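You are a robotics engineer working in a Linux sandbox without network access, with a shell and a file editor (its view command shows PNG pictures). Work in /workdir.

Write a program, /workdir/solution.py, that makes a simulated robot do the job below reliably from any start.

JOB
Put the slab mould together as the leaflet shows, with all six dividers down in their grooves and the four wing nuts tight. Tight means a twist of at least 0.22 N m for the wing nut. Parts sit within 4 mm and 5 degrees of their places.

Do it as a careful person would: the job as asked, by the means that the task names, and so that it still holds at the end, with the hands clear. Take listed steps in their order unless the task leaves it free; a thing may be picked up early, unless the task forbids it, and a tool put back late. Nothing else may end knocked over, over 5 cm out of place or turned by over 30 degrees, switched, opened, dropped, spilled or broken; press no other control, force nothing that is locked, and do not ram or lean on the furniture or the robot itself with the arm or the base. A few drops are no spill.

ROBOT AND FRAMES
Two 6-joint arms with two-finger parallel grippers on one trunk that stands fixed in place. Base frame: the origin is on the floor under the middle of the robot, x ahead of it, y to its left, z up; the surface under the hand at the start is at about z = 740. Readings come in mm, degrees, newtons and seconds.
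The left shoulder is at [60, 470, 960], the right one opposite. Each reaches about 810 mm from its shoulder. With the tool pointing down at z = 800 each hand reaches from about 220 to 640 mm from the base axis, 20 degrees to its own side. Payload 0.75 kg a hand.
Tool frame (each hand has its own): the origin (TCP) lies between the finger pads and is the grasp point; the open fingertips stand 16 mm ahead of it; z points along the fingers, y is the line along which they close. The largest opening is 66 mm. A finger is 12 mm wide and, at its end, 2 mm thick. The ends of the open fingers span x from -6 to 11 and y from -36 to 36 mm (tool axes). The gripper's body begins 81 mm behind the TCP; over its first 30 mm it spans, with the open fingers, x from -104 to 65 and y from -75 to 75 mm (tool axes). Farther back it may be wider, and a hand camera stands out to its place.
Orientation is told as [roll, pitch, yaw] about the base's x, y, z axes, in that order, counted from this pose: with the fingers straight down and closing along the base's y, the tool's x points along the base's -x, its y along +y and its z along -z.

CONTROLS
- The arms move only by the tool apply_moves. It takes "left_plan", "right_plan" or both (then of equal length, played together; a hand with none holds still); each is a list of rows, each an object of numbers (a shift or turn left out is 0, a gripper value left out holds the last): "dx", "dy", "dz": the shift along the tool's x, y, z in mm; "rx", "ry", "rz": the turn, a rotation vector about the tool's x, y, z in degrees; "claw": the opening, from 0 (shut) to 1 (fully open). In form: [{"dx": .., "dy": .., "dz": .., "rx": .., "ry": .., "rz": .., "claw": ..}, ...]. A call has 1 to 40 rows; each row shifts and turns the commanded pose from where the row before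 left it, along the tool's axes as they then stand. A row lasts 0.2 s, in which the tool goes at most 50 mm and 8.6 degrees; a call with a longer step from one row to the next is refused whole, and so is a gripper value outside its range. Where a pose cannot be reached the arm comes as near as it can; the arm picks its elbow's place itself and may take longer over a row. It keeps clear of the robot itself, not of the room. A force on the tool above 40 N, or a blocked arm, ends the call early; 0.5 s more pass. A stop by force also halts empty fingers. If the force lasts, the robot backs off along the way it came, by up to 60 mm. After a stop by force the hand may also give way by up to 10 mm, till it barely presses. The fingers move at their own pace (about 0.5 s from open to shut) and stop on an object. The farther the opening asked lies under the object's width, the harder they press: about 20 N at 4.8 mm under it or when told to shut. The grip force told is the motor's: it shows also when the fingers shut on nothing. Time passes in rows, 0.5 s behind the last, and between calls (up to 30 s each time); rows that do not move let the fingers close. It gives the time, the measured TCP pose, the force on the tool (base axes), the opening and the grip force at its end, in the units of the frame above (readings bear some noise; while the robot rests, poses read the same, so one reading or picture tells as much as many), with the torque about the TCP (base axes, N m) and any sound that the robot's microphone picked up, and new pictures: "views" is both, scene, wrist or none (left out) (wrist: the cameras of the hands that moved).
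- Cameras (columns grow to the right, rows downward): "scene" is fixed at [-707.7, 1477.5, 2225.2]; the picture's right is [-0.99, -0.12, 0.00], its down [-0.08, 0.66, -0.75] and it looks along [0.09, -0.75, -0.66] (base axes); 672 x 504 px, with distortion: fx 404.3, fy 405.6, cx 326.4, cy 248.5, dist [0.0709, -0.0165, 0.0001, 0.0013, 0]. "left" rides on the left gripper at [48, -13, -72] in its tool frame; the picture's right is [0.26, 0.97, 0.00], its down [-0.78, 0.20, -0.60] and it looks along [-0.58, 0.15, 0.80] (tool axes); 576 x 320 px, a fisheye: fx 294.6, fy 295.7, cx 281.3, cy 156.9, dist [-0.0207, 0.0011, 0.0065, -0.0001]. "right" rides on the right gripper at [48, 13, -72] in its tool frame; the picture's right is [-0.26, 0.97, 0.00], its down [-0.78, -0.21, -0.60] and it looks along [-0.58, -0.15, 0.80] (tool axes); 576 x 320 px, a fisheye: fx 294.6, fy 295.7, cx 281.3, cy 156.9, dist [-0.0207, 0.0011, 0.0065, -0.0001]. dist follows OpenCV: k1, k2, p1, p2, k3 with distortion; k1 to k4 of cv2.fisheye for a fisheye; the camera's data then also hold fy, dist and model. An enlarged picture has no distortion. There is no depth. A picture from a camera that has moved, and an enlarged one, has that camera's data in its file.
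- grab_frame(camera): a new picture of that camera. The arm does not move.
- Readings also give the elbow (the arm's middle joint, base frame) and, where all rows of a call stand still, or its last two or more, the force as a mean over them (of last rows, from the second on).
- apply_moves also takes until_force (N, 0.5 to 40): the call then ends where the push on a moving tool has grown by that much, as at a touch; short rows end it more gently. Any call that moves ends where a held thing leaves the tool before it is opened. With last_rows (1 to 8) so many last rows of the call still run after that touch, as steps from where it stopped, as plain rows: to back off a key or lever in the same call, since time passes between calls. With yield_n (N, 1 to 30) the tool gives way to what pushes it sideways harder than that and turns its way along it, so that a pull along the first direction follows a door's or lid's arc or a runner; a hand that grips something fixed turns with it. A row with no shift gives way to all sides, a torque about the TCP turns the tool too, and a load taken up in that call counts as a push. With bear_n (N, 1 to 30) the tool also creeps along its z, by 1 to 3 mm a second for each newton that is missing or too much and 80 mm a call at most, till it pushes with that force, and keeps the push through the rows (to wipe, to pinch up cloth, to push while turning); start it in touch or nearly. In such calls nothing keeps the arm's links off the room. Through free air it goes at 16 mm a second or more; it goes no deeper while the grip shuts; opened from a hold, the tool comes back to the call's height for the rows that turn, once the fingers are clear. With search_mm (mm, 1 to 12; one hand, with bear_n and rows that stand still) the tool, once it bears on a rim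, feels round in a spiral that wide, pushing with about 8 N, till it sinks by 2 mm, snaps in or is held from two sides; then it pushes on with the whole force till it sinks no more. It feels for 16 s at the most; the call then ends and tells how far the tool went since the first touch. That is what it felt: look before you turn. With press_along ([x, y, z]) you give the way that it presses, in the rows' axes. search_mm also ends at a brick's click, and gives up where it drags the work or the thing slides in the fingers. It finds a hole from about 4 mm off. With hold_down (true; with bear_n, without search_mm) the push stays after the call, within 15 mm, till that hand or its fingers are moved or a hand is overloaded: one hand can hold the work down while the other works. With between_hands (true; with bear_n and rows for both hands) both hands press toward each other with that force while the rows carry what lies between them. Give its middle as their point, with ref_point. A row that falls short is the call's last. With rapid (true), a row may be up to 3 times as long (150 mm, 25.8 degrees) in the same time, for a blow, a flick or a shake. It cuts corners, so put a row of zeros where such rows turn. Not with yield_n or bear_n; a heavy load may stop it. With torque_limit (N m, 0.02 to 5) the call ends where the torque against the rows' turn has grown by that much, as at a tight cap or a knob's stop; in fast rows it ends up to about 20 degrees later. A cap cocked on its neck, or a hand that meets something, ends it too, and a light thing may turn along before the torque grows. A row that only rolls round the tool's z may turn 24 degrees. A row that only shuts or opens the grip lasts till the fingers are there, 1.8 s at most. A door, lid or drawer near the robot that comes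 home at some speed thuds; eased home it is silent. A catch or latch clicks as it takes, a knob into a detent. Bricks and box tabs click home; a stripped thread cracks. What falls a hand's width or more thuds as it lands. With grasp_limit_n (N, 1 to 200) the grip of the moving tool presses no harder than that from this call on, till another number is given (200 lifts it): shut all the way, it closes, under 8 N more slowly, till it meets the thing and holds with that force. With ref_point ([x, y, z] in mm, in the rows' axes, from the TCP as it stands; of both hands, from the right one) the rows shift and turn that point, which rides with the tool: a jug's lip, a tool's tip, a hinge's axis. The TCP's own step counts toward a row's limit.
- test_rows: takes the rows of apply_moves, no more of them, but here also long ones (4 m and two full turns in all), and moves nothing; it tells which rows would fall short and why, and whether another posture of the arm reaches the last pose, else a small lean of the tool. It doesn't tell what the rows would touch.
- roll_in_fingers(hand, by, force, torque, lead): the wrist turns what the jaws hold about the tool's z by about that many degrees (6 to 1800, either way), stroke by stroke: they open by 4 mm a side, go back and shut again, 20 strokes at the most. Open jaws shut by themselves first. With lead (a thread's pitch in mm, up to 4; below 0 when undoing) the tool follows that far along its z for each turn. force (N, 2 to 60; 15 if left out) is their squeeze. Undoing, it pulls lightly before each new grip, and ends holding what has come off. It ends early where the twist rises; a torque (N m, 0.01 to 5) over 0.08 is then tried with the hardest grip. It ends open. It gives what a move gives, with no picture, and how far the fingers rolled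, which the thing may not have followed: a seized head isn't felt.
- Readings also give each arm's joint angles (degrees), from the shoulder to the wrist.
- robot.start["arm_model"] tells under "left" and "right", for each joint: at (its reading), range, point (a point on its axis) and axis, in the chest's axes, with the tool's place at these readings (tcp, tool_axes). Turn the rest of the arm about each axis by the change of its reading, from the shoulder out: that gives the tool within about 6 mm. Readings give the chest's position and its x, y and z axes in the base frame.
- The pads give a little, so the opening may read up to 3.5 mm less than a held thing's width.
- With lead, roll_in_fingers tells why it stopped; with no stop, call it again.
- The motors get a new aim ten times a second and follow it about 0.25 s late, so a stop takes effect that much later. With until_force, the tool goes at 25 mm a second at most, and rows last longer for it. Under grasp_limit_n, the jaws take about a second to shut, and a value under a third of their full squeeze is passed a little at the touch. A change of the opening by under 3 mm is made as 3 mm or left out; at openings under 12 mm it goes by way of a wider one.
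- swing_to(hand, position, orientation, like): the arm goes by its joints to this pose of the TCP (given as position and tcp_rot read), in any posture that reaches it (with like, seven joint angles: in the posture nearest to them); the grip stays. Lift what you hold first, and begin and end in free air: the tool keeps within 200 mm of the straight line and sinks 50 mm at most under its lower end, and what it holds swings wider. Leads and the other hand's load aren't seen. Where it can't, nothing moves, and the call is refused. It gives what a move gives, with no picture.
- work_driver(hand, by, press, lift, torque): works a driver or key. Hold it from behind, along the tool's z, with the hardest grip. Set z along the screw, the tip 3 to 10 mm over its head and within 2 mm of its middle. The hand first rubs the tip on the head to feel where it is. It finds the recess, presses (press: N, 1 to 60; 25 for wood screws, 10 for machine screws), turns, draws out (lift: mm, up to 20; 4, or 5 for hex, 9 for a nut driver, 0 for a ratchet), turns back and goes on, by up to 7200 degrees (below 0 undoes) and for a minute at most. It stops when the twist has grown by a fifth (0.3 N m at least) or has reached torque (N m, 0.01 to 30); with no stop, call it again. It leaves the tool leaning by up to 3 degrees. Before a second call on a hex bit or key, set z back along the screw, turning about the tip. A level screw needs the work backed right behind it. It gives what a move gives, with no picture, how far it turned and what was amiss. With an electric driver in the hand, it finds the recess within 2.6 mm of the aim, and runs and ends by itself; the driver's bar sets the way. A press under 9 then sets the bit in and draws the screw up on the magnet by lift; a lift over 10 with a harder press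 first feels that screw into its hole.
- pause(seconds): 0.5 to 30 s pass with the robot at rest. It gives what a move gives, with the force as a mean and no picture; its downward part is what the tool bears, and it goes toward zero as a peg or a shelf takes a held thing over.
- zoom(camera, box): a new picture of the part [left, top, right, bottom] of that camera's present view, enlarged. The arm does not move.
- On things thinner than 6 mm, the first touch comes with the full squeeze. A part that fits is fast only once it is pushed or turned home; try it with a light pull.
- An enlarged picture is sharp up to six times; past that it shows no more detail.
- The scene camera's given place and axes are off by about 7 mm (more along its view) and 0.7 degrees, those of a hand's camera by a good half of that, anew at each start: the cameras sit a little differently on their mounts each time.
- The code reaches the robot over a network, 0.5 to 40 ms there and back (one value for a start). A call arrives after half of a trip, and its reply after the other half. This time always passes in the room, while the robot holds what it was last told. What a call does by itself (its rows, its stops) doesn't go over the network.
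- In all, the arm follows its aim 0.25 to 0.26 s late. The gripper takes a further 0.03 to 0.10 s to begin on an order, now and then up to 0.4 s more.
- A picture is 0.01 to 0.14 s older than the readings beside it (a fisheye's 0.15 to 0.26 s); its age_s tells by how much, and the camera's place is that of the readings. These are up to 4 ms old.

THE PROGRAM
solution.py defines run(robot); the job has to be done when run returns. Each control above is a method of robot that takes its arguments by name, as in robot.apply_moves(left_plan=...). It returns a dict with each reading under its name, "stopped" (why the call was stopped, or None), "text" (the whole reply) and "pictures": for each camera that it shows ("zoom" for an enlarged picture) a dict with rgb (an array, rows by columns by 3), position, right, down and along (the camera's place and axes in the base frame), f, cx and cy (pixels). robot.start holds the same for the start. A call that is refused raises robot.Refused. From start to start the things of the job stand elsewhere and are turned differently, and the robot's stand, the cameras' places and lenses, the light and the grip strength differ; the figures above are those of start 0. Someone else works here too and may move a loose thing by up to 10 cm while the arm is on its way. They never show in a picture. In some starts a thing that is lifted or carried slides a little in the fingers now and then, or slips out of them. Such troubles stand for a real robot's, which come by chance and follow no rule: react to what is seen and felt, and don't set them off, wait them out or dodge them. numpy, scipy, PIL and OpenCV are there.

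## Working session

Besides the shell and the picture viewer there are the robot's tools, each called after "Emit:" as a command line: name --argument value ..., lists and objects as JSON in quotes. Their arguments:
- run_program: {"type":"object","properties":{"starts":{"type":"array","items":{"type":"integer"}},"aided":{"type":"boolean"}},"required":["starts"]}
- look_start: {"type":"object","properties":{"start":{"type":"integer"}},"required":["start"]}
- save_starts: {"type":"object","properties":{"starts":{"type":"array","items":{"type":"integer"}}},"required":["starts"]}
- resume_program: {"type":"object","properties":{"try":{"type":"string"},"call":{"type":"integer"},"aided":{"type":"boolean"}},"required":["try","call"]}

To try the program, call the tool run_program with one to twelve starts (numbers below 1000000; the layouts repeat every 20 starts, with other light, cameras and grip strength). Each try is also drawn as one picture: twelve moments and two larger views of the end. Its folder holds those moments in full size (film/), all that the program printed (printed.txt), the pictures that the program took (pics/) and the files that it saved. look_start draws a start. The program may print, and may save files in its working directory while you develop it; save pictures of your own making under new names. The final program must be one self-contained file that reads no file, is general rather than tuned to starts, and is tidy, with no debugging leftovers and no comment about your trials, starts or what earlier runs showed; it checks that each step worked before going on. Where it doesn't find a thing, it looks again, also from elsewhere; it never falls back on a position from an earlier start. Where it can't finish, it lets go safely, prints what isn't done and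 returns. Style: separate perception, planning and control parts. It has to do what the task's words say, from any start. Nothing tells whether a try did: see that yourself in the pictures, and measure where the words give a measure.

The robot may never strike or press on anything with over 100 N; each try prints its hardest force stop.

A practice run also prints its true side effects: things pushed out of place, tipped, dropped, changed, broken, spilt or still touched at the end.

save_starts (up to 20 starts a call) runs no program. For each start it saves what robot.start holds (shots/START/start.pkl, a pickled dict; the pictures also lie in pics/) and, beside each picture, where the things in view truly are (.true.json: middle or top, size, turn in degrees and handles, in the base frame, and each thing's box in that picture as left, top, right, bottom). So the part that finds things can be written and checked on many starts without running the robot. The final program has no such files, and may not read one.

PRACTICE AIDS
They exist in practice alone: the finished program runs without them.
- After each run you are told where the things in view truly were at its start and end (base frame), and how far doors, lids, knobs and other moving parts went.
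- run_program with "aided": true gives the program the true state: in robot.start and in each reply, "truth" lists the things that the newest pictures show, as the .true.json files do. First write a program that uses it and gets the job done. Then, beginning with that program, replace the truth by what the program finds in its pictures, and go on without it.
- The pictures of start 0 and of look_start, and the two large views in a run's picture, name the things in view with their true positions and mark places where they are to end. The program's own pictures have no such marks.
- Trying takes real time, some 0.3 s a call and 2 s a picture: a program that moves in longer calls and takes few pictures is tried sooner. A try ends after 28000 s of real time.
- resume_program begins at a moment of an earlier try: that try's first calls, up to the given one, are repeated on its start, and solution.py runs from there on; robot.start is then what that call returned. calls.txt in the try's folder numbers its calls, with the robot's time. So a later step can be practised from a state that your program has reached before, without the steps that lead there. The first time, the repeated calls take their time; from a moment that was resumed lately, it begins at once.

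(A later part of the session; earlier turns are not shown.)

Emit:
run_program --starts '[0]' --aided true

```text
start 0: the program ran to its end; ended at 441 s after 323 calls; force stops 1, the hardest at 43 N; side effects: none; picture: runs/011_start0/film.png
truly, at the start (base frame, mm): slab mould base middle [455.0, 31.0, 780.0], turned -86.0 degrees; mould side middle [412.0, 411.0, 775.0], turned 3.0 degrees; mould end middle [471.0, 318.0, 775.0], turned 3.0 degrees; long divider middle [379.0, -191.0, 775.0], turned 5.0 degrees; mould side middle [414.0, 361.0, 775.0], turned 3.0 degrees; mould end middle [474.0, 274.0, 775.0], turned 3.0 degrees; long divider middle [382.0, -230.0, 775.0], turned 5.0 degrees; short divider middle [385.0, -270.0, 775.0], turned 5.0 degrees; short divider middle [389.0, -310.0, 775.0], turned 5.0 degrees; short divider middle [392.0, -350.0, 775.0], turned 5.0 degrees; short divider middle [396.0, -390.0, 775.0], turned 5.0 degrees; wing nut middle [348.0, 314.0, 762.0], turned 3.0 degrees; wing nut middle [351.0, 267.0, 762.0], turned 3.0 degrees; wing nut middle [292.0, 311.0, 762.0], turned 3.0 degrees; wing nut middle [273.0, 242.0, 758.0], turned -9.0 degrees; divider holder middle [387.0, -290.0, 752.0], turned -85.0 degrees
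truly, at the end (base frame, mm): slab mould base middle [380.0, 33.0, 780.0], turned -93.0 degrees; mould side middle [284.0, 38.0, 783.0], turned -92.0 degrees; mould end middle [376.0, -86.0, 783.0], turned -3.0 degrees; long divider middle [353.0, 36.0, 783.0], turned -93.0 degrees; mould side middle [476.0, 30.0, 783.0], turned 87.0 degrees; mould end middle [387.0, 153.0, 783.0], turned 177.0 degrees; long divider middle [411.0, 36.0, 808.0], turned -92.0 degrees; short divider middle [377.0, -35.0, 802.0], turned -2.0 degrees; short divider middle [376.0, 2.0, 824.0], turned 1.0 degrees; short divider middle [381.0, 56.0, 817.0], turned 177.0 degrees; short divider middle [396.0, -390.0, 775.0], turned 5.0 degrees; wing nut middle [348.0, 314.0, 762.0], turned 3.0 degrees; wing nut middle [351.0, 267.0, 762.0], turned 3.0 degrees; wing nut middle [291.0, 311.0, 762.0], turned 3.0 degrees; wing nut middle [270.0, 243.0, 758.0], turned -9.0 degrees; wall holder middle [415.0, 341.0, 752.0], turned -87.0 degrees
far: 1, the hardest at 43 N']
  #304 apply_moves: None ['stops so far: 1, the hardest at 43 N']
#304 hover r p [375.25  58.84 858.4 ] lag [0. 0. 0.] F [0.0, -2.9, 0.2] gap 3.1 19.8
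      ends [-0.56 -0.62 56.08 -0.56 -0.28 55.76] inhand [-0.97 -0.08 -0.51  0.38 -2.22 -0.2 ] doubt [1.64 1.53 2.07 0.36 0.9  0.3 ]
      true ([378.0, 56.0, 839.0], 178.0, 3) [384.66  58.9  836.92] 177.75934193542088
  #306 apply_moves: None ['stops so far: 1, the hardest at 43 N']
#307 pressed r p [376.17  60.37 854.44] lag [-1.64 -2.27 -9.58] F [0.77, 3.69, 10.86] gap 3.1 19.5
      ends [-0.89 -3.15 60.24 -1.79 -2.02 42.39] inhand [-0.36 -0.09 -1.28  0.78  2.56  0.28] doubt [0.27 0.12 1.02 0.15 1.42 0.21]
  #308 apply_moves: None ['stops so far: 1, the hardest at 43 N']
  #309 apply_moves: None ['stops so far: 1, the hardest at 43 N']
  #310 apply_moves: None ['stops so far: 1, the hardest at 43 N']
  #313 apply_moves: None ['stops so far: 1, the hardest at 43 N']
  #314 apply_moves: None ['stops so far: 1, the hardest at 43 N']
#314 hover r p [379.45  57.71 857.11] lag [0. 0. 0.] F [4.1, 8.3, 0.3] gap 3.1 20.0
      ends [-0.83  1.   53.57 -0.83  0.68 53.68] inhand [ 0.09 -0.2  -1.04  0.41  1.35  0.37] doubt [1.46 1.25 1.36 0.3  0.7  0.24]
      true ([382.0, 54.0, 837.0], 177.0, 1) [384.82  57.92 834.62] 177.50959791149762
  #316 apply_moves: None ['stops so far: 1, the hardest at 43 N']
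#317 pressed r p [380.86  58.19 846.99] lag [-2.09 -0.08 -0.74] F [-6.21, -12.96, 2.54] gap 3.1 19.9
      ends [-1.39  0.71 43.37 -1.4   1.   45.2 ] inhand [ 0.49 -0.49 -0.28 -0.33  0.64  0.74] doubt [0.95 0.11 1.06 0.15 1.49 0.19]
  #318 apply_moves: None ['stops so far: 1, the hardest at 43 N']
#319 down r p [383.06  59.88 822.92] lag [ -3.65  -0.4  -22.98] F [-7.0, -11.38, 19.44] gap 4.0 20.1
      ends [-4.17 -0.7  30.68 -5.32  0.46 10.39] inhand [ 0.47 -0.49 -0.13 -0.3   6.04  1.35] doubt [1.38 0.15 1.32 0.23 1.94 0.3 ]
  #320 apply_moves: None ['stops so far: 1, the hardest at 43 N']
#320 open r p [381.53  62.54 802.36] lag [-2.29 -3.55 -3.27] F [-1.53, -2.9, 4.47] gap 13.9 0.1
  #321 apply_moves: None ['stops so far: 1, the hardest at 43 N']
  #322 apply_moves: None ['stops so far: 1, the hardest at 43 N']
#323 left r p [381.73  64.2  855.67] lag [-0.26 -2.07 -5.25] F [1.42, 2.74, -0.95] gap 66.0 0.0
      ends [0.68 0.84 0.5  0.68 0.47 0.08] inhand  doubt [0.7  0.12 0.99 0.16 0.49 0.1 ]
      seen (115, 0.45217391304347826)
== short 5 short 0 (np.float64(inf), 'right', (0, 0, 0))
```

```bash
cd /workdir; cut -c1-230 $(ls -d runs/*/ | tail -1)printed.txt | head -70
```

```text
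base to [365.    31.73] -89.99999999999999
  #21 apply_moves: stopped in row 15 (left hand): the held thing left the tool; the commanded pose is now the measured one ['stopped in row 15 (left hand): the held thing left the tool; the commanded pose is now the measured one']
base at [379.46  32.9 ] -92.53720297971515
== side 2 side + (np.float64(11.576138915715555), 'left', (0, 0, -16))
#33 grip l p [420.22 363.17 790.49] lag [-0.02  0.29  0.28] F [2.13, -1.23, 3.77] gap 19.5 20.0
#35 lifted l p [418.48 364.57 817.91] lag [0. 0. 0.] F [-0.2, 0.06, -4.69] gap 19.5 19.9
      ends [ 0.  0.  0. -0. -0. -0.] inhand [0.56 1.23 0.36 1.08 0.01 0.03] doubt [0.3  0.21 0.19 0.17 0.22 0.09]
#37 over l p [474.02  33.59 872.96] lag [0. 0. 0.] F [-8.08, 7.69, -1.24] gap 19.5 20.2
      ends [ 0.45 -0.02 74.24  0.41  2.48 78.69] inhand [ 0.79  1.17  0.34  0.99  0.01 -0.04] doubt [0.87 0.37 0.66 0.25 0.21 0.18]
#44 hover l p [476.23  33.46 869.09] lag [0. 0. 0.] F [-7.3, 7.0, -2.6] gap 19.5 19.8
      ends [-0.36 -1.5  72.79 -0.37 -0.45 72.63] inhand [ 0.84  1.12  0.36  0.9  -0.1  -0.07] doubt [1.66 1.85 2.   0.44 0.35 0.35]
      true ([476.0, 28.0, 856.0], 88.0, 2) [475.54  28.33 853.71] 87.58299866627476
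#47 pressed l p [475.44  32.91 856.68] lag [ 0.02  0.63 -3.11] F [-3.91, 3.03, -0.27] gap 19.5 20.4
      ends [-1.18 -0.26 60.92 -1.18 -0.58 59.73] inhand [ 0.82  0.99  0.38  0.81 -0.09 -0.21] doubt [0.73 0.32 0.61 0.23 0.22 0.16]
#49 down l p [475.05  31.06 798.89] lag [ 0.38  2.65 -5.43] F [0.19, -1.45, 1.01] gap 19.5 19.9
      ends [-3.93 -1.02  3.96 -3.98  1.22  9.14] inhand [ 0.14  1.16  4.35  0.84 -1.67  0.41] doubt [1.67 0.27 1.13 0.33 0.99 0.4 ]
#50 open l p [473.27  32.85 796.09] lag [ 2.1   0.91 -2.59] F [-4.9, 4.02, 1.09] gap 29.4 0.0
#53 left l p [472.89  31.32 858.68] lag [ 0.39  0.71 -2.62] F [-0.64, 0.59, -2.56] gap 65.4 0.0
      ends [ 0.27 -0.87 -0.3   0.26 -1.19  1.22] inhand  doubt [0.42 0.32 0.5  0.32 0.19 0.1 ]
      seen (61, 1.0)
== side 3 side - (np.float64(0.0), 'left', (0, 0, 0))
#61 grip l p [414.93 413.04 790.95] lag [-0.58 -0.47 -0.07] F [-4.54, 0.64, 1.59] gap 19.5 20.4
#63 lifted l p [413.65 413.48 819.64] lag [0. 0. 0.] F [-0.62, 0.3, -5.04] gap 19.5 19.9
      ends [-0. -0.  0.  0.  0. -0.] inhand [ 1.   -0.22  1.37 -0.53 -0.2   0.24] doubt [0.75 0.44 0.36 0.27 0.17 0.17]
#65 over l p [284.88  34.7  876.42] lag [0. 0. 0.] F [-3.41, 6.63, -1.47] gap 19.5 19.2
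      ends [-0.63 -1.3  80.41 -0.65  1.77 78.95] inhand [ 1.11 -0.05  1.23 -0.33 -0.23  0.2 ] doubt [0.55 0.32 0.42 0.18 0.16 0.15]
#71 hover l p [285.61  34.08 864.93] lag [0. 0. 0.] F [0.8, -2.4, -4.1] gap 19.5 19.9
      ends [-0.12  0.31 68.07 -0.12  0.55 68.57] inhand [ 1.05  0.05  1.39 -0.26 -0.23  0.24] doubt [0.73 0.75 0.51 0.15 0.16 0.22]
      true ([285.0, 36.0, 850.0], -92.0, 0) [285.93  36.16 849.32] -92.32220031293002
#74 pressed l p [287.26  32.37 857.95] lag [-1.7   1.04 -4.58] F [2.02, -2.54, 1.24] gap 19.5 20.2
      ends [ 1.38  3.07 60.46  1.37  1.21 62.03] inhand [ 1.    0.02  1.29 -0.21 -0.14  0.07] doubt [0.48 0.25 0.4  0.16 0.17 0.15]
#77 hover l p [285.14  34.2  865.23] lag [0. 0. 0.] F [-0.36, 0.09, -4.46] gap 19.5 20.1
      ends [-0.65 -0.97 69.24 -0.65  0.15 68.01] inhand [ 1.    0.07  1.38 -0.23 -0.17  0.13] doubt [0.34 0.18 0.29 0.1  0.11 0.11]
      true ([284.0, 36.0, 850.0], -92.0, 0) [285.4   36.37 849.62] -92.11895360653193
#80 pressed l p [289.08  32.29 859.54] lag [-3.45  1.06 -6.14] F [0.94, -1.29, 2.03] gap 19.5 20.5
      ends [ 1.54  4.22 61.51  1.52  3.81 64.09] inhand [ 0.84  0.06  1.28 -0.16  0.23  0.1 ] doubt [0.45 0.24 0.38 0.14 0.17 0.14]
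#87 hover l p [285.67  32.1  866.9 ] lag [0. 0. 0.] F [0.3, -2.1, -0.1] gap 19.5 19.9
      ends [ 2.06  1.36 69.27  2.05 -0.27 71.26] inhand [ 1.04  0.12  1.38 -0.17 -0.21  0.18] doubt [1.58 1.14 1.21 0.26 0.35 0.24]
      true ([285.0, 34.0, 851.0], -92.0, 0) [286.04  34.09 851.27] -92.64012877440064
#90 pressed l p [285.59  33.9  854.87] lag [-0.29 -0.28 -1.74] F [0.0, 0.49, -0.54] gap 19.5 19.9
      ends [-0.25  0.2  57.73 -0.25  0.37 58.53] inhand [ 1.08  0.09  1.25 -0.12 -0.26  0.06] doubt [0.47 0.24 0.4  0.14 0.17 0.14]
#92 down l p [285.44  33.53 798.12] lag [-0.53 -0.39 -4.24] F [-0.18, 1.42, 10.58] gap 19.5 19.7
      ends [-0.81  1.16  0.84 -0.82 -1.04  1.97] inhand [ 1.3   0.1   1.27 -0.08 -0.71 -0.14] doubt [0.61 0.22 0.44 0.16 0.18 0.18]
#93 open l p [285.14  33.62 793.86] lag [-0.26 -0.42  0.02] F [-0.03, 0.72, 2.94] gap 29.4 0.0
#96 left l p [284.29  34.27 851.28] lag [-0.4   0.21 -1.29] F [-0.55, 0.71, -2.83] gap 65.4 0.0
      ends [0.28 0.11 0.5  0.28 0.1  1.53] inhand  doubt [0.35 0.22 0.43 0.17 0.15 0.1 ]
      seen (129, 0.8992248062015504)
== end 0 end - (np.float64(0.0), 'left', (0, 0, 0))
#103 grip l p [478.14 275.43 795.71] lag [-0.31 -0.31 -0.11] F [-0.75, 0.06, -0.12] gap 11.2 19.9
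#105 lifted l p [477.25 275.7  822.63] lag [0. 0. 0.] F [-0.37, -0.02, -3.92] gap 11.2 20.2
      ends [ 0. -0. -0. -0.  0.  0.] inhand [ 0.02  0.02  0.16 -0.25 -0.34 -0.69] doubt [0.3  0.15 0.25 0.13 0.18 0.1 ]
#107 over l p [386.99 151.72 871.07] lag [0. 0. 0.] F [0.79, -0.68, 1.29] gap 11.2 20.1
      ends [-3.75 -0.3  68.36 -3.76  0.53 69.37] inhand [ 1.05  0.04 -0.25 -0.32 -1.3  -0.69] doubt [0.23 0.21 0.21 0.09 0.16 0.07]
#110 hover l p [383.   151.65 857.5 ] lag [0. 0. 0.] F [1.36, -0.48, 1.34] gap 11.2 19.9
      ends [-0.24  0.56 55.98 -0.24 -0.1  54.9 ] inhand [ 0.89  0.07 -0.13 -0.32 -1.12 -0.66] doubt [0.18 0.16 0.16 0.06 0.11 0.06]
      true ([386.0, 151.0, 837.0], 178.0, 1) [386.12 151.23 836.44] 177.61280406592238
#113 pressed l p [383.32 151.88 844.74] lag [-0.25  0.06  0.57] F [0.17, -0.89, 0.32] gap 11.2 20.6
      ends [ 0.7  -0.15 41.51  0.69  0.03 43.12] inhand [ 1.33  0.06 -0.47 -0.4  -1.48 -0.65] doubt [0.31 0.2  0.26 0.1  0.18 0.1 ]
#115 down l p [384.12 150.93 803.7 ] lag [-0.63  0.21 -4.06] F [-1.52, 1.92, 12.55] gap 11.2 20.6
      ends [-0.54  0.34  0.54 -0.56  0.88  2.76] inhand [ 1.42 -0.08 -0.1  -0.56 -2.05 -0.46] doubt [0.3  0.2  0.27 0.11 0.19 0.1 ]
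#116 open l p [384.24 150.78 798.83] lag [-0.77  0.38  0.8 ] F [0.17, -0.05, 3.52] gap 22.3 0.0
#119 left l p [384.45 151.25 856.99] lag [-0.7   0.31 -1.3 ] F [-0.74, 0.06, -2.77] gap 66.0 0.1
      ends [-0.05 -0.07 -0.73 -0.08 -0.31  2.32] inhand  doubt [0.32 0.18 0.4  0.16 0.24 0.1 ]
      seen (127, 0.5748031496062992)
== end 1 end + (np.float64(46.083740169801594), 'left', (-45, 180, -20))
#125 grip l p [422.97 317.06 793.31] lag [-0.41 -1.08  0.44] F [0.38, -0.59, 3.03] gap 11.2 19.9
#127 lifted l p [421.21 318.32 821.44] lag [0. 0. 0.] F [-0.61, -0.21, -3.97] gap 11.2 19.9
      ends [-0. -0.  0.  0.  0. -0.] inhand [-1.6  -0.38  0.94  0.34 -0.2  -0.54] doubt [0.26 0.23 0.33 0.11 0.17 0.13]
#129 over l p [321.18 -86.29 866.  ] lag [0. 0. 0.] F [0.22, -0.63, 1.33] gap 11.2 20.2
      ends [-4.39 -1.33 65.78 -4.4  -0.2  67.32] inhand [-1.62 -0.36  0.56  0.21 -0.14 -0.25] doubt [0.18 0.13 0.28 0.08 0.16 0.09]
```

```bash
cd /workdir; ls -la . src dev runs; wc -l src/*.py dev/*.py
```

```text
.:
total 96
drwxr-xr-x  8 agent agent  4096 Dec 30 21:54 .
drwxr-xr-x 22 root  root   4096 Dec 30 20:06 ..
drwxr-xr-x  2 agent agent  4096 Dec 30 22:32 dev
drwxr-xr-x  2 agent agent  4096 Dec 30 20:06 pics
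drwxr-xr-x 14 agent agent  4096 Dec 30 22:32 runs
drwxr-xr-x 26 agent agent  4096 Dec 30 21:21 shots
-rw-r--r--  1 agent agent 64435 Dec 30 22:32 solution.py
drwxr-xr-x  2 agent agent  4096 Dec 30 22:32 src
drwxr-xr-x  3 agent agent  4096 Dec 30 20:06 start0

dev:
total 72
drwxr-xr-x 2 agent agent 4096 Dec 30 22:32 .
drwxr-xr-x 8 agent agent 4096 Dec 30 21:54 ..
-rw-r--r-- 1 agent agent 5871 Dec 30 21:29 base0.py
-rw-r--r-- 1 agent agent  392 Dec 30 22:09 build.py
-rw-r--r-- 1 agent agent 1129 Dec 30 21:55 cal1.py
-rw-r--r-- 1 agent agent 2512 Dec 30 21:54 dbg.py
-rw-r--r-- 1 agent agent 1738 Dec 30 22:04 geo.py
-rw-r--r-- 1 agent agent 1351 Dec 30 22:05 geo2.py
-rw-r--r-- 1 agent agent 1266 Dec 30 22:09 harness.py
-rw-r--r-- 1 agent agent  322 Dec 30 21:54 lib.py
-rw-r--r-- 1 agent agent 1046 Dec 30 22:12 logs.py
-rw-r--r-- 1 agent agent  754 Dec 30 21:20 mont.py
-rw-r--r-- 1 agent agent 1380 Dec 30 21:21 top.py
-rw-r--r-- 1 agent agent 2072 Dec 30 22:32 x0.py
-rw-r--r-- 1 agent agent 1840 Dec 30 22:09 x1.py
-rw-r--r-- 1 agent agent  579 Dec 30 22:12 x2.py
-rw-r--r-- 1 agent agent 3184 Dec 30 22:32 x3.py

runs:
total 56
drwxr-xr-x 14 agent agent 4096 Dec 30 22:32 .
drwxr-xr-x  8 agent agent 4096 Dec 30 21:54 ..
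drwxr-xr-x  3 agent agent 4096 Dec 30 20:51 002_start1
drwxr-xr-x  4 agent agent 4096 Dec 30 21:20 003_start0
drwxr-xr-x  4 agent agent 4096 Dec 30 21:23 005_start0
drwxr-xr-x  4 agent agent 4096 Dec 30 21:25 006_start0
drwxr-xr-x  4 agent agent 4096 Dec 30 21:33 007_start0
drwxr-xr-x  4 agent agent 4096 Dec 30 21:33 007_start12
drwxr-xr-x  4 agent agent 4096 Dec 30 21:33 007_start9
drwxr-xr-x  3 agent agent 4096 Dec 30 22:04 008_start0
drwxr-xr-x  4 agent agent 4096 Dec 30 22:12 009_start0
drwxr-xr-x  4 agent agent 4096 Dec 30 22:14 010_start0
drwxr-xr-x  4 agent agent 4096 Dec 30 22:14 010_start9
drwxr-xr-x  4 agent agent 4096 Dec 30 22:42 011_start0

src:
total 84
drwxr-xr-x 2 agent agent  4096 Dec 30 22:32 .
drwxr-xr-x 8 agent agent  4096 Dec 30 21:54 ..
-rw-r--r-- 1 agent agent  2710 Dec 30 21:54 a_common.py
-rw-r--r-- 1 agent agent  9802 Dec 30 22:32 b_shapes.py
-rw-r--r-- 1 agent agent  4540 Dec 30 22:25 c_arm.py
-rw-r--r-- 1 agent agent  6618 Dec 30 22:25 d_belief.py
-rw-r--r-- 1 agent agent 12382 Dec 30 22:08 e_vision.py
-rw-r--r-- 1 agent agent  4455 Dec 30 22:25 k_plan.py
-rw-r--r-- 1 agent agent  5680 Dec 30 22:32 l_grips.py
-rw-r--r-- 1 agent agent  5802 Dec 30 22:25 m_drive.py
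-rw-r--r-- 1 agent agent  3404 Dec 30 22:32 n_hands.py
  121 src/a_common.py
  229 src/b_shapes.py
   97 src/c_arm.py
  150 src/d_belief.py
  224 src/e_vision.py
  100 src/k_plan.py
  112 src/l_grips.py
  114 src/m_drive.py
   68 src/n_hands.py
   99 dev/base0.py
    6 dev/build.py
   22 dev/cal1.py
   39 dev/dbg.py
   34 dev/geo.py
   25 dev/geo2.py
   28 dev/harness.py
    7 dev/lib.py
   21 dev/logs.py
   15 dev/mont.py
   31 dev/top.py
   40 dev/x0.py
   32 dev/x1.py
   11 dev/x2.py
   43 dev/x3.py
 1668 total
```

```bash
cd /workdir; cat src/a_common.py src/b_shapes.py src/c_arm.py
```

```text
"""Assemble the slab mould with two arms.

The file has five parts: geometry (poses, meshes, the arms), perception (a joint
estimate of the things and of the arms' errors, fed by edges in the pictures),
planning (grips, reach, clearance), control (moves and skills) and the job.
Lengths are in mm and angles in degrees throughout.
"""
import itertools

import cv2
import numpy as np
from scipy import ndimage
from scipy.spatial.transform import Rotation

# ----------------------------------------------------------------------------
# Geometry: poses
# ----------------------------------------------------------------------------

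HANDS = ("left", "right")
OTHER = {"left": "right", "right": "left"}
RAD = np.pi / 180
UP = np.array([0.0, 0.0, 1.0])


def shift(x=0.0, y=0.0, z=0.0):
    T = np.eye(4)
    T[:3, 3] = x, y, z
    return T


def _turn(i, j, angle):
    T = np.eye(4)
    T[i, i] = T[j, j] = np.cos(angle * RAD)
    T[j, i] = np.sin(angle * RAD)
    T[i, j] = -T[j, i]
    return T


def rot_x(angle):
    return _turn(1, 2, angle)


def rot_y(angle):
    return _turn(2, 0, angle)


def rot_z(angle):
    return _turn(0, 1, angle)


def inv(T):
    out = np.eye(4)
    out[:3, :3] = T[:3, :3].T
    out[:3, 3] = -T[:3, :3].T @ T[:3, 3]
    return out


def to_pose(v):
    """The pose for a shift and a rotation vector."""
    T = shift(*v[:3])
    T[:3, :3] = cv2.Rodrigues(np.asarray(v[3:], float) * RAD)[0]
    return T


def to_vector(T):
    return np.r_[T[:3, 3], Rotation.from_matrix(T[:3, :3]).as_rotvec(degrees=True)]


def apply(T, points):
    return np.asarray(points, float) @ T[:3, :3].T + T[:3, 3]


def blend(A, B, share):
    """The pose that lies this share of the way from A to B."""
    return A @ to_pose(to_vector(inv(A) @ B) * share)


def turn_about(point, vector):
    """The rotation by a rotation vector about a point."""
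    return shift(*point) @ to_pose(np.r_[0, 0, 0, vector]) @ shift(*-np.asarray(point))


def adjoint(T):
    """Maps a small motion in the frame T to a twist about the world's origin."""
    R, t = T[:3, :3], T[:3, 3]
    A = np.zeros((6, 6))
    A[:3, :3] = R
    A[:3, 3:] = np.cross(t, R.T).T * RAD
    A[3:, 3:] = R * RAD
    return A


def norm(v):
    return np.linalg.norm(v, axis=-1)


def unit(v):
    v = np.asarray(v, float)
    return v / (norm(v)[..., None] + 1e-12)


def wrap(angle, period=360.0):
    return (angle + period / 2) % period - period / 2


def yaw_of(T):
    return np.arctan2(T[1, 0], T[0, 0]) / RAD


def angle_between(a, b):
    return np.arccos(np.clip(unit(a) @ unit(b), -1, 1)) / RAD


def tilt_of(T):
    return angle_between(T[:3, 2], UP)


def planar(x, y, z, yaw):
    return shift(x, y, z) @ rot_z(yaw)


# ----------------------------------------------------------------------------
# Geometry: the things as meshes
# ----------------------------------------------------------------------------

TABLE_Z = 740.0
BASE_SIZE = (320.0, 226.0, 16.0)
STUD_U, STUD_V, STUD_TOP = 139.0, 95.0, 80.0
HEIGHT = 50.0
HOLDER_FLOOR = 10.0
END_U = 119.0
LONG_V = 29.0
SHORT_U = (-69.0, -23.0, 23.0, 69.0)
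GROOVE_DEPTH, END_GROOVE, GROOVE = 6.0, 13.5, 5.5
SLOT, SLOT_DEPTH, LEAD_IN, CORNER = 5.8, 25.7, 2.0, 2.0
LENGTH = {"side": 304.0, "end": 179.0, "long": 235.0, "short": 179.0}
THICKNESS = {"side": 20.0, "end": 12.0, "long": 4.0, "short": 4.0}
LOOSE = (*LENGTH, "nut")
HUB_RADIUS, HUB_HEIGHT, WING_THICKNESS = 8.3, 12.0, 5.5
WING = [(6.0, 3.0), (12.5, 3.0), (18.0, 9.5), (20.0, 18.5), (19.5, 21.5), (17.5, 23.5), (12.5, 24.0),
        (10.2, 22.8), (6.0, 12.0)]
TIP_Z = 15.5
MAX_GAP = 66.0

# Colour of an upward face, and how much darker (in log brightness) an upright one is.
MATERIALS = {
    "table": ((135, 148, 150), 0.0),
    "base": ((238, 208, 135), 0.6),
    "holder": ((205, 172, 102), 0.45),
    "side": ((250, 218, 135), 0.7),
    "sink": ((200, 170, 95), 0.0),
    "end": ((188, 138, 92), 0.6),
    "long": ((245, 243, 238), 0.45),
    "short": ((120, 165, 198), 0.65),
    "steel": ((150, 140, 118), 0.0),
    "nut": ((58, 60, 63), 0.0),
    "bore": ((22, 20, 18), 0.0),
    "robot": ((38, 36, 34), 0.0),
}


def tones(rgb, floor=12.0):
    """Log brightness, red against green and blue against both."""
    r, g, b = np.moveaxis(np.log(np.asarray(rgb, np.float32) + np.float32(floor)), -1, 0)
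    return np.stack([0.3 * r + 0.55 * g + 0.15 * b, r - g, b - (r + g) / 2], -1)


def triangulate(ring):
    """Ear clipping of a flat ring of points."""
    normal = np.cross(ring, np.roll(ring, -1, 0)).sum(0)
    left, out = list(range(len(ring))), []
    while len(left) > 2:
        for k in range(len(left)):
            ear = [left[k - 1], left[k], left[(k + 1) % len(left)]]
            a, b, c = ring[ear]
            rest = ring[[i for i in left if i not in ear]]
            sides = [np.cross(q - p, rest - p) @ normal > -1e-6 for p, q in ((a, b), (b, c), (c, a))]
            if np.cross(b - a, c - b) @ normal > 1e-6 and not np.all(sides, 0).any():
                out.append(ear)
                left.pop(k)
                break
        else:
            break
    return out


class Mesh:
    """Triangles that hide and collide, and edges that are looked for in pictures."""

    def __init__(self):
        self.tris, self.tri_look, self.edges, self.solids = [], [], [], []

    def loft(self, low, high, material, blur=0.05, solid=True):
        """Add the solid between two rings. blur: how ill-defined its edges are (None: not sought)."""
        low, high = np.array(low, float), np.array(high, float)
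        if np.cross(low, np.roll(low, -1, 0)).sum(0) @ (high - low).mean(0) < 0:
            low, high = low[::-1], high[::-1]
        low2, high2 = np.roll(low, -1, 0), np.roll(high, -1, 0)
        wall = unit(np.cross(high2 - low, high - low2))
        cap = unit(np.cross(low, low2).sum(0))
        ears = np.array(triangulate(low))
        tris = [*np.stack([low, low2, high2], 1), *np.stack([low, high2, high], 1),
                *high[ears], *low[ears[:, ::-1]]]
        colour, shade = MATERIALS[material]
        self.tris += tris
        self.tri_look += [np.r_[tones(colour), shade]] * len(tris)
        if blur is not None:
            for i in range(len(low)):
                self.edges += [(low[i], low2[i], wall[i], -cap, blur), (high[i], high2[i], wall[i], cap, blur),
                               (low[i], high[i], wall[i], wall[i - 1], blur)]
        if solid:
            both = np.r_[low, high]
            self.solids.append((both.min(0), both.max(0)))
        return self

    def upright(self, outline, z0, z1, material, **how):
        return self.loft([(x, y, z0) for x, y in outline], [(x, y, z1) for x, y in outline], material, **how)

    def plate(self, outline, thickness, material, **how):
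        return self.loft([(x, -thickness / 2, z) for x, z in outline],
                         [(x, thickness / 2, z) for x, z in outline], material, **how)

    def box(self, xs, ys, zs, material, **how):
        return self.upright(rectangle(xs, ys), *zs, material, **how)

    def done(self):
        self.tris, self.tri_look = np.array(self.tris), np.array(self.tri_look)
        self.normals = unit(np.cross(self.tris[:, 1] - self.tris[:, 0], self.tris[:, 2] - self.tris[:, 0]))
        corners = self.tris.reshape(-1, 3)
        self.low, self.high = corners.min(0), corners.max(0)
        self.centre, self.radius = (self.low + self.high) / 2, norm(self.high - self.low) / 2
        self.solids = np.array(self.solids)
        rows = [np.zeros((0, 15))]
        for index, (a, b, n0, n1, blur) in enumerate(self.edges):
            count = max(1, int(norm(b - a) / 1.2))
            share = (np.arange(count)[:, None] + 0.5) / count
            rows.append(np.c_[a + share * (b - a), np.tile(np.r_[(b - a) / count, n0, n1, blur, index], (count, 1)),
                              np.arange(count) - count // 2])
        self.samples = np.concatenate(rows)
        return self


def rectangle(xs, ys):
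    return [(xs[0], ys[0]), (xs[1], ys[0]), (xs[1], ys[1]), (xs[0], ys[1])]


def circle(x, y, radius, count=20):
    angles = (np.arange(count) + 0.5) * 2 * np.pi / count
    return np.c_[x + radius * np.cos(angles), y + radius * np.sin(angles)]


def wall_mesh(kind, grooves):
    """A wall along x that stands on z = 0, with its grooves (place, width) towards +y."""
    a, b = LENGTH[kind] / 2, THICKNESS[kind] / 2
    outline = [(a, b), (a, -b), (-a, -b), (-a, b)]
    for x, width in sorted(grooves):
        outline += [(x - width / 2, b), (x - width / 2, b - GROOVE_DEPTH),
                    (x + width / 2, b - GROOVE_DEPTH), (x + width / 2, b)]
    mesh = Mesh().upright(outline, 0, HEIGHT, kind)
    if kind == "side":
        for x in (-STUD_U, STUD_U):
            mesh.upright(circle(x, 0, 5.6), HEIGHT - 0.5, HEIGHT + 0.01, "sink", blur=0.1, solid=False)
    return mesh.done()


def divider_mesh(kind, slots, open_at_top):
    a = LENGTH[kind] / 2
    outline = [(a - CORNER, 0), (a, CORNER), (a, HEIGHT - CORNER), (a - CORNER, HEIGHT), (CORNER - a, HEIGHT),
               (-a, HEIGHT - CORNER), (-a, CORNER), (CORNER - a, 0)]
    for x in sorted(slots):
        w = SLOT / 2
        outline += [(x - w - LEAD_IN, 0), (x - w, 1.5 * LEAD_IN), (x - w, SLOT_DEPTH),
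                    (x + w, SLOT_DEPTH), (x + w, 1.5 * LEAD_IN), (x + w + LEAD_IN, 0)]
    if open_at_top:
        outline = [(x, HEIGHT - z) for x, z in outline]
    return Mesh().plate(outline, THICKNESS[kind], kind).done()


STUDS = [(u * STUD_U, v * STUD_V) for u in (-1, 1) for v in (-1, 1)]


def base_mesh():
    a, b, top = BASE_SIZE[0] / 2, BASE_SIZE[1] / 2, BASE_SIZE[2]
    mesh = Mesh().box((-a, a), (-b, b), (0, top), "base", blur=0.2)
    for u, v in STUDS:
        mesh.upright(circle(u, v, 3.0, 12), top, STUD_TOP - 1.0, "steel", blur=0.15)
    return mesh.done()


def holder_mesh(size, slots, ribs):
    """A floor with ribs across it that leave a gap for each part."""
    a, b = size[0] / 2, size[1] / 2
    mesh = Mesh().box((-a, a), (-b, b), (0, HOLDER_FLOOR), "holder", blur=0.25)
    bounds = sorted([-b, b] + [y + sign * (THICKNESS[kind] / 2 + 1) for kind, _, y in slots for sign in (-1, 1)])
    for x, ys in itertools.product(ribs, zip(bounds[::2], bounds[1::2])):
        mesh.box((x - 7, x + 7), ys, (HOLDER_FLOOR, 24.0), "holder", blur=None)
    return mesh.done()


def nut_mesh():
    mesh = Mesh().upright(circle(0, 0, HUB_RADIUS), 0, HUB_HEIGHT, "nut", blur=0.1)
    mesh.upright(circle(0, 0, 3.1, 16), -0.01, HUB_HEIGHT + 0.01, "bore", blur=0.1, solid=False)
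    for sign in (-1, 1):
        mesh.plate([(sign * x, z) for x, z in WING], WING_THICKNESS, "nut", blur=0.25)
    return mesh.done()


# Sections of a finger: tool z, x from and to, inner and outer face from the half opening.
FINGER = [(TIP_Z, -1.9, 7.8, 0.0, 1.3), (-27.5, -17.0, 16.9, 4.2, 19.6), (-58.0, -28.0, 33.0, 6.5, 26.0)]
# Boxes of the gripper's rail, body, bracket and camera.
PALM = [((-24, 28), (-76, 76), (-102, -76)), ((-26, 30), (-26, 26), (-215, -102)),
        ((-106, -26), (-26, 26), (-145, -92)), ((28, 67), (-34, 34), (-111, -65))]


def finger_mesh(sign):
    rings = [[(x, sign * y, z) for x, y in rectangle((x0, x1), (y0, y1))] for z, x0, x1, y0, y1 in FINGER]
    return Mesh().loft(rings[0], rings[1], "robot", blur=0.1).loft(rings[1], rings[2], "robot", blur=None).done()


def palm_mesh():
    mesh = Mesh()
    for xs, ys, zs in PALM:
        mesh.box(xs, ys, zs, "robot", blur=None)
    return mesh.done()


def build_meshes():
    return {
        "base": base_mesh(),
        "side": wall_mesh("side", [(-END_U, END_GROOVE), (END_U, END_GROOVE)] + [(u, GROOVE) for u in SHORT_U]),
        "end": wall_mesh("end", [(-LONG_V, GROOVE), (LONG_V, GROOVE)]),
        "long": divider_mesh("long", SHORT_U, True),
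        "short": divider_mesh("short", (-LONG_V, LONG_V), False),
        "nut": nut_mesh(),
        "wall holder": holder_mesh(WALL_HOLDER, WALL_SLOTS, (-5, 115)),
        "divider holder": holder_mesh(DIVIDER_HOLDER, DIVIDER_SLOTS, (-48, 48)),
        "finger+": finger_mesh(1),
        "finger-": finger_mesh(-1),
        "palm": palm_mesh(),
    }


# The holders' frames have x along the parts that stand in them. Slots: kind and place.
WALL_HOLDER, DIVIDER_HOLDER = (310.0, 190.0), (245.0, 236.0)
WALL_SLOTS = [("end", 55.0, -70.0), ("end", 55.0, -26.0), ("side", 0.0, 20.0), ("side", 0.0, 70.0)]
DIVIDER_SLOTS = [(kind, 0.0, y) for kind, y in zip(["long"] * 2 + ["short"] * 4, range(100, -101, -40))]

MESHES = build_meshes()


# ----------------------------------------------------------------------------
# Geometry: the arms
# ----------------------------------------------------------------------------

TOOL_DOWN = rot_y(180)
COMPLIANCE = 1 / (np.array([75.0, 480.0, 400.0, 40.0, 90.0, 11.0]) * RAD)


def read_pose(reply, hand):
    roll, pitch, yaw = reply[hand + "_tcp_rot"]
    return shift(*reply[hand + "_position"]) @ rot_z(yaw) @ rot_y(pitch) @ rot_x(roll) @ TOOL_DOWN


def tool_pose(point, heading, lean=0.0):
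    """The tool with its camera looking along a heading, the fingers leaning that way by lean."""
    return shift(*point) @ rot_z(heading) @ rot_y(-lean) @ TOOL_DOWN


class Arm:
    """Waist, shoulder and elbow, then a spherical wrist."""

    def __init__(self, start, hand):
        model = start["arm_model"][hand]
        points = np.array(model["point"]) + np.round(start["chest position"])
        self.shoulder = points[1]
        self.mirror = np.sign(model["axis"][0][2])
        upper = points[3] - points[1]
        self.upper, self.fore = norm(upper), norm(points[5] - points[3])
        self.tool = norm(np.subtract(model["tcp"], model["point"][5]))
        heading = rot_z(self.mirror * model["at"][0])[:3, 0]
        self.crook = np.arctan2(upper @ heading, upper[2]) / RAD - model["at"][1]
        self.low, self.high = np.delete(np.array(model["range"]), 2, 0).T
        self.reach = self.upper + self.fore
        self.hand = hand

    def read(self, reply):
        """The joint readings, refined by the finer reading of the tool's pose."""
        q = np.delete(np.array(reply[self.hand + "_joint angles"], float), 2)
        T = self.forward(q)
        J = np.linalg.solve(adjoint(T), self.twists(q))
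        miss = to_vector(inv(T) @ read_pose(reply, self.hand))
        return q + np.linalg.solve(J.T @ J + 0.02 * np.eye(6), J.T @ miss)

    def frames(self, q):
        """The frame behind each joint, and the tool's."""
        waist = shift(*self.shoulder) @ rot_z(self.mirror * q[0])
        upper = waist @ rot_y(q[1] + self.crook)
        fore = upper @ shift(z=self.upper) @ rot_y(q[2] - self.crook)
        roll = fore @ shift(z=self.fore) @ rot_z(self.mirror * q[3])
        wrist = roll @ rot_y(q[4])
        return waist, upper, fore, roll, wrist, wrist @ rot_z(self.mirror * q[5]) @ shift(z=self.tool)

    def forward(self, q):
        return self.frames(q)[-1]

    def twists(self, q):
        """The tool's twist about the world's origin for a degree of each joint."""
        frames = np.array(self.frames(q))
        axes = np.array([T[:3, 1] if k in (1, 2, 4) else self.mirror * T[:3, 2] for k, T in enumerate(frames)])
        return np.r_[np.cross(frames[:, :3, 3], axes).T, axes.T] * RAD

    def stretch(self, T):
        """How far the wrist is from the shoulder."""
        return norm(T[:3, 3] - self.tool * T[:3, 2] - self.shoulder)

    def inverse(self, T):
        """Joint angles with the elbow up and the wrist bent down; None beyond reach."""
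        w = T[:3, 3] - self.tool * T[:3, 2] - self.shoulder
        cosine = (w @ w - self.upper ** 2 - self.fore ** 2) / (2 * self.upper * self.fore)
        if abs(cosine) >= 1:
            return None
        bend = np.arccos(cosine)
        heading = np.arctan2(w[1], w[0]) / RAD
        lean = (np.arctan2(np.hypot(w[0], w[1]), w[2])
                - np.arctan2(self.fore * np.sin(bend), self.upper + self.fore * cosine)) / RAD
        M = (rot_z(heading) @ rot_y(lean + bend / RAD))[:3, :3].T @ T[:3, :3]
        return np.array([self.mirror * heading, lean - self.crook, bend / RAD + self.crook,
                         self.mirror * np.arctan2(M[1, 2], M[0, 2]) / RAD, np.arccos(np.clip(M[2, 2], -1, 1)) / RAD,
                         self.mirror * np.arctan2(M[2, 1], -M[2, 0]) / RAD])

    def yielding(self, q, force):
        """How far the joints give way when the tool exerts this force."""
        if force is None:
            return np.zeros(6)
        wrench = np.r_[force, np.cross(self.forward(q)[:3, 3], force)]
        return COMPLIANCE * (wrench @ self.twists(q)) / RAD / 1000

    def load(self, q):
        """Gravity's moment on each joint, for a unit weight at each of three places along the arm."""
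        frames = self.frames(q)
        places = [frames[2][:3, 3], frames[3][:3, 3], apply(frames[5], (-10, 0, -110))]
        twists = self.twists(q) / RAD
        moments = np.array([-(twists[:3].T + np.cross(twists[3:].T, p))[:, 2] for p in places]) / 300
        moments[0, 2:] = 0
        return moments
```

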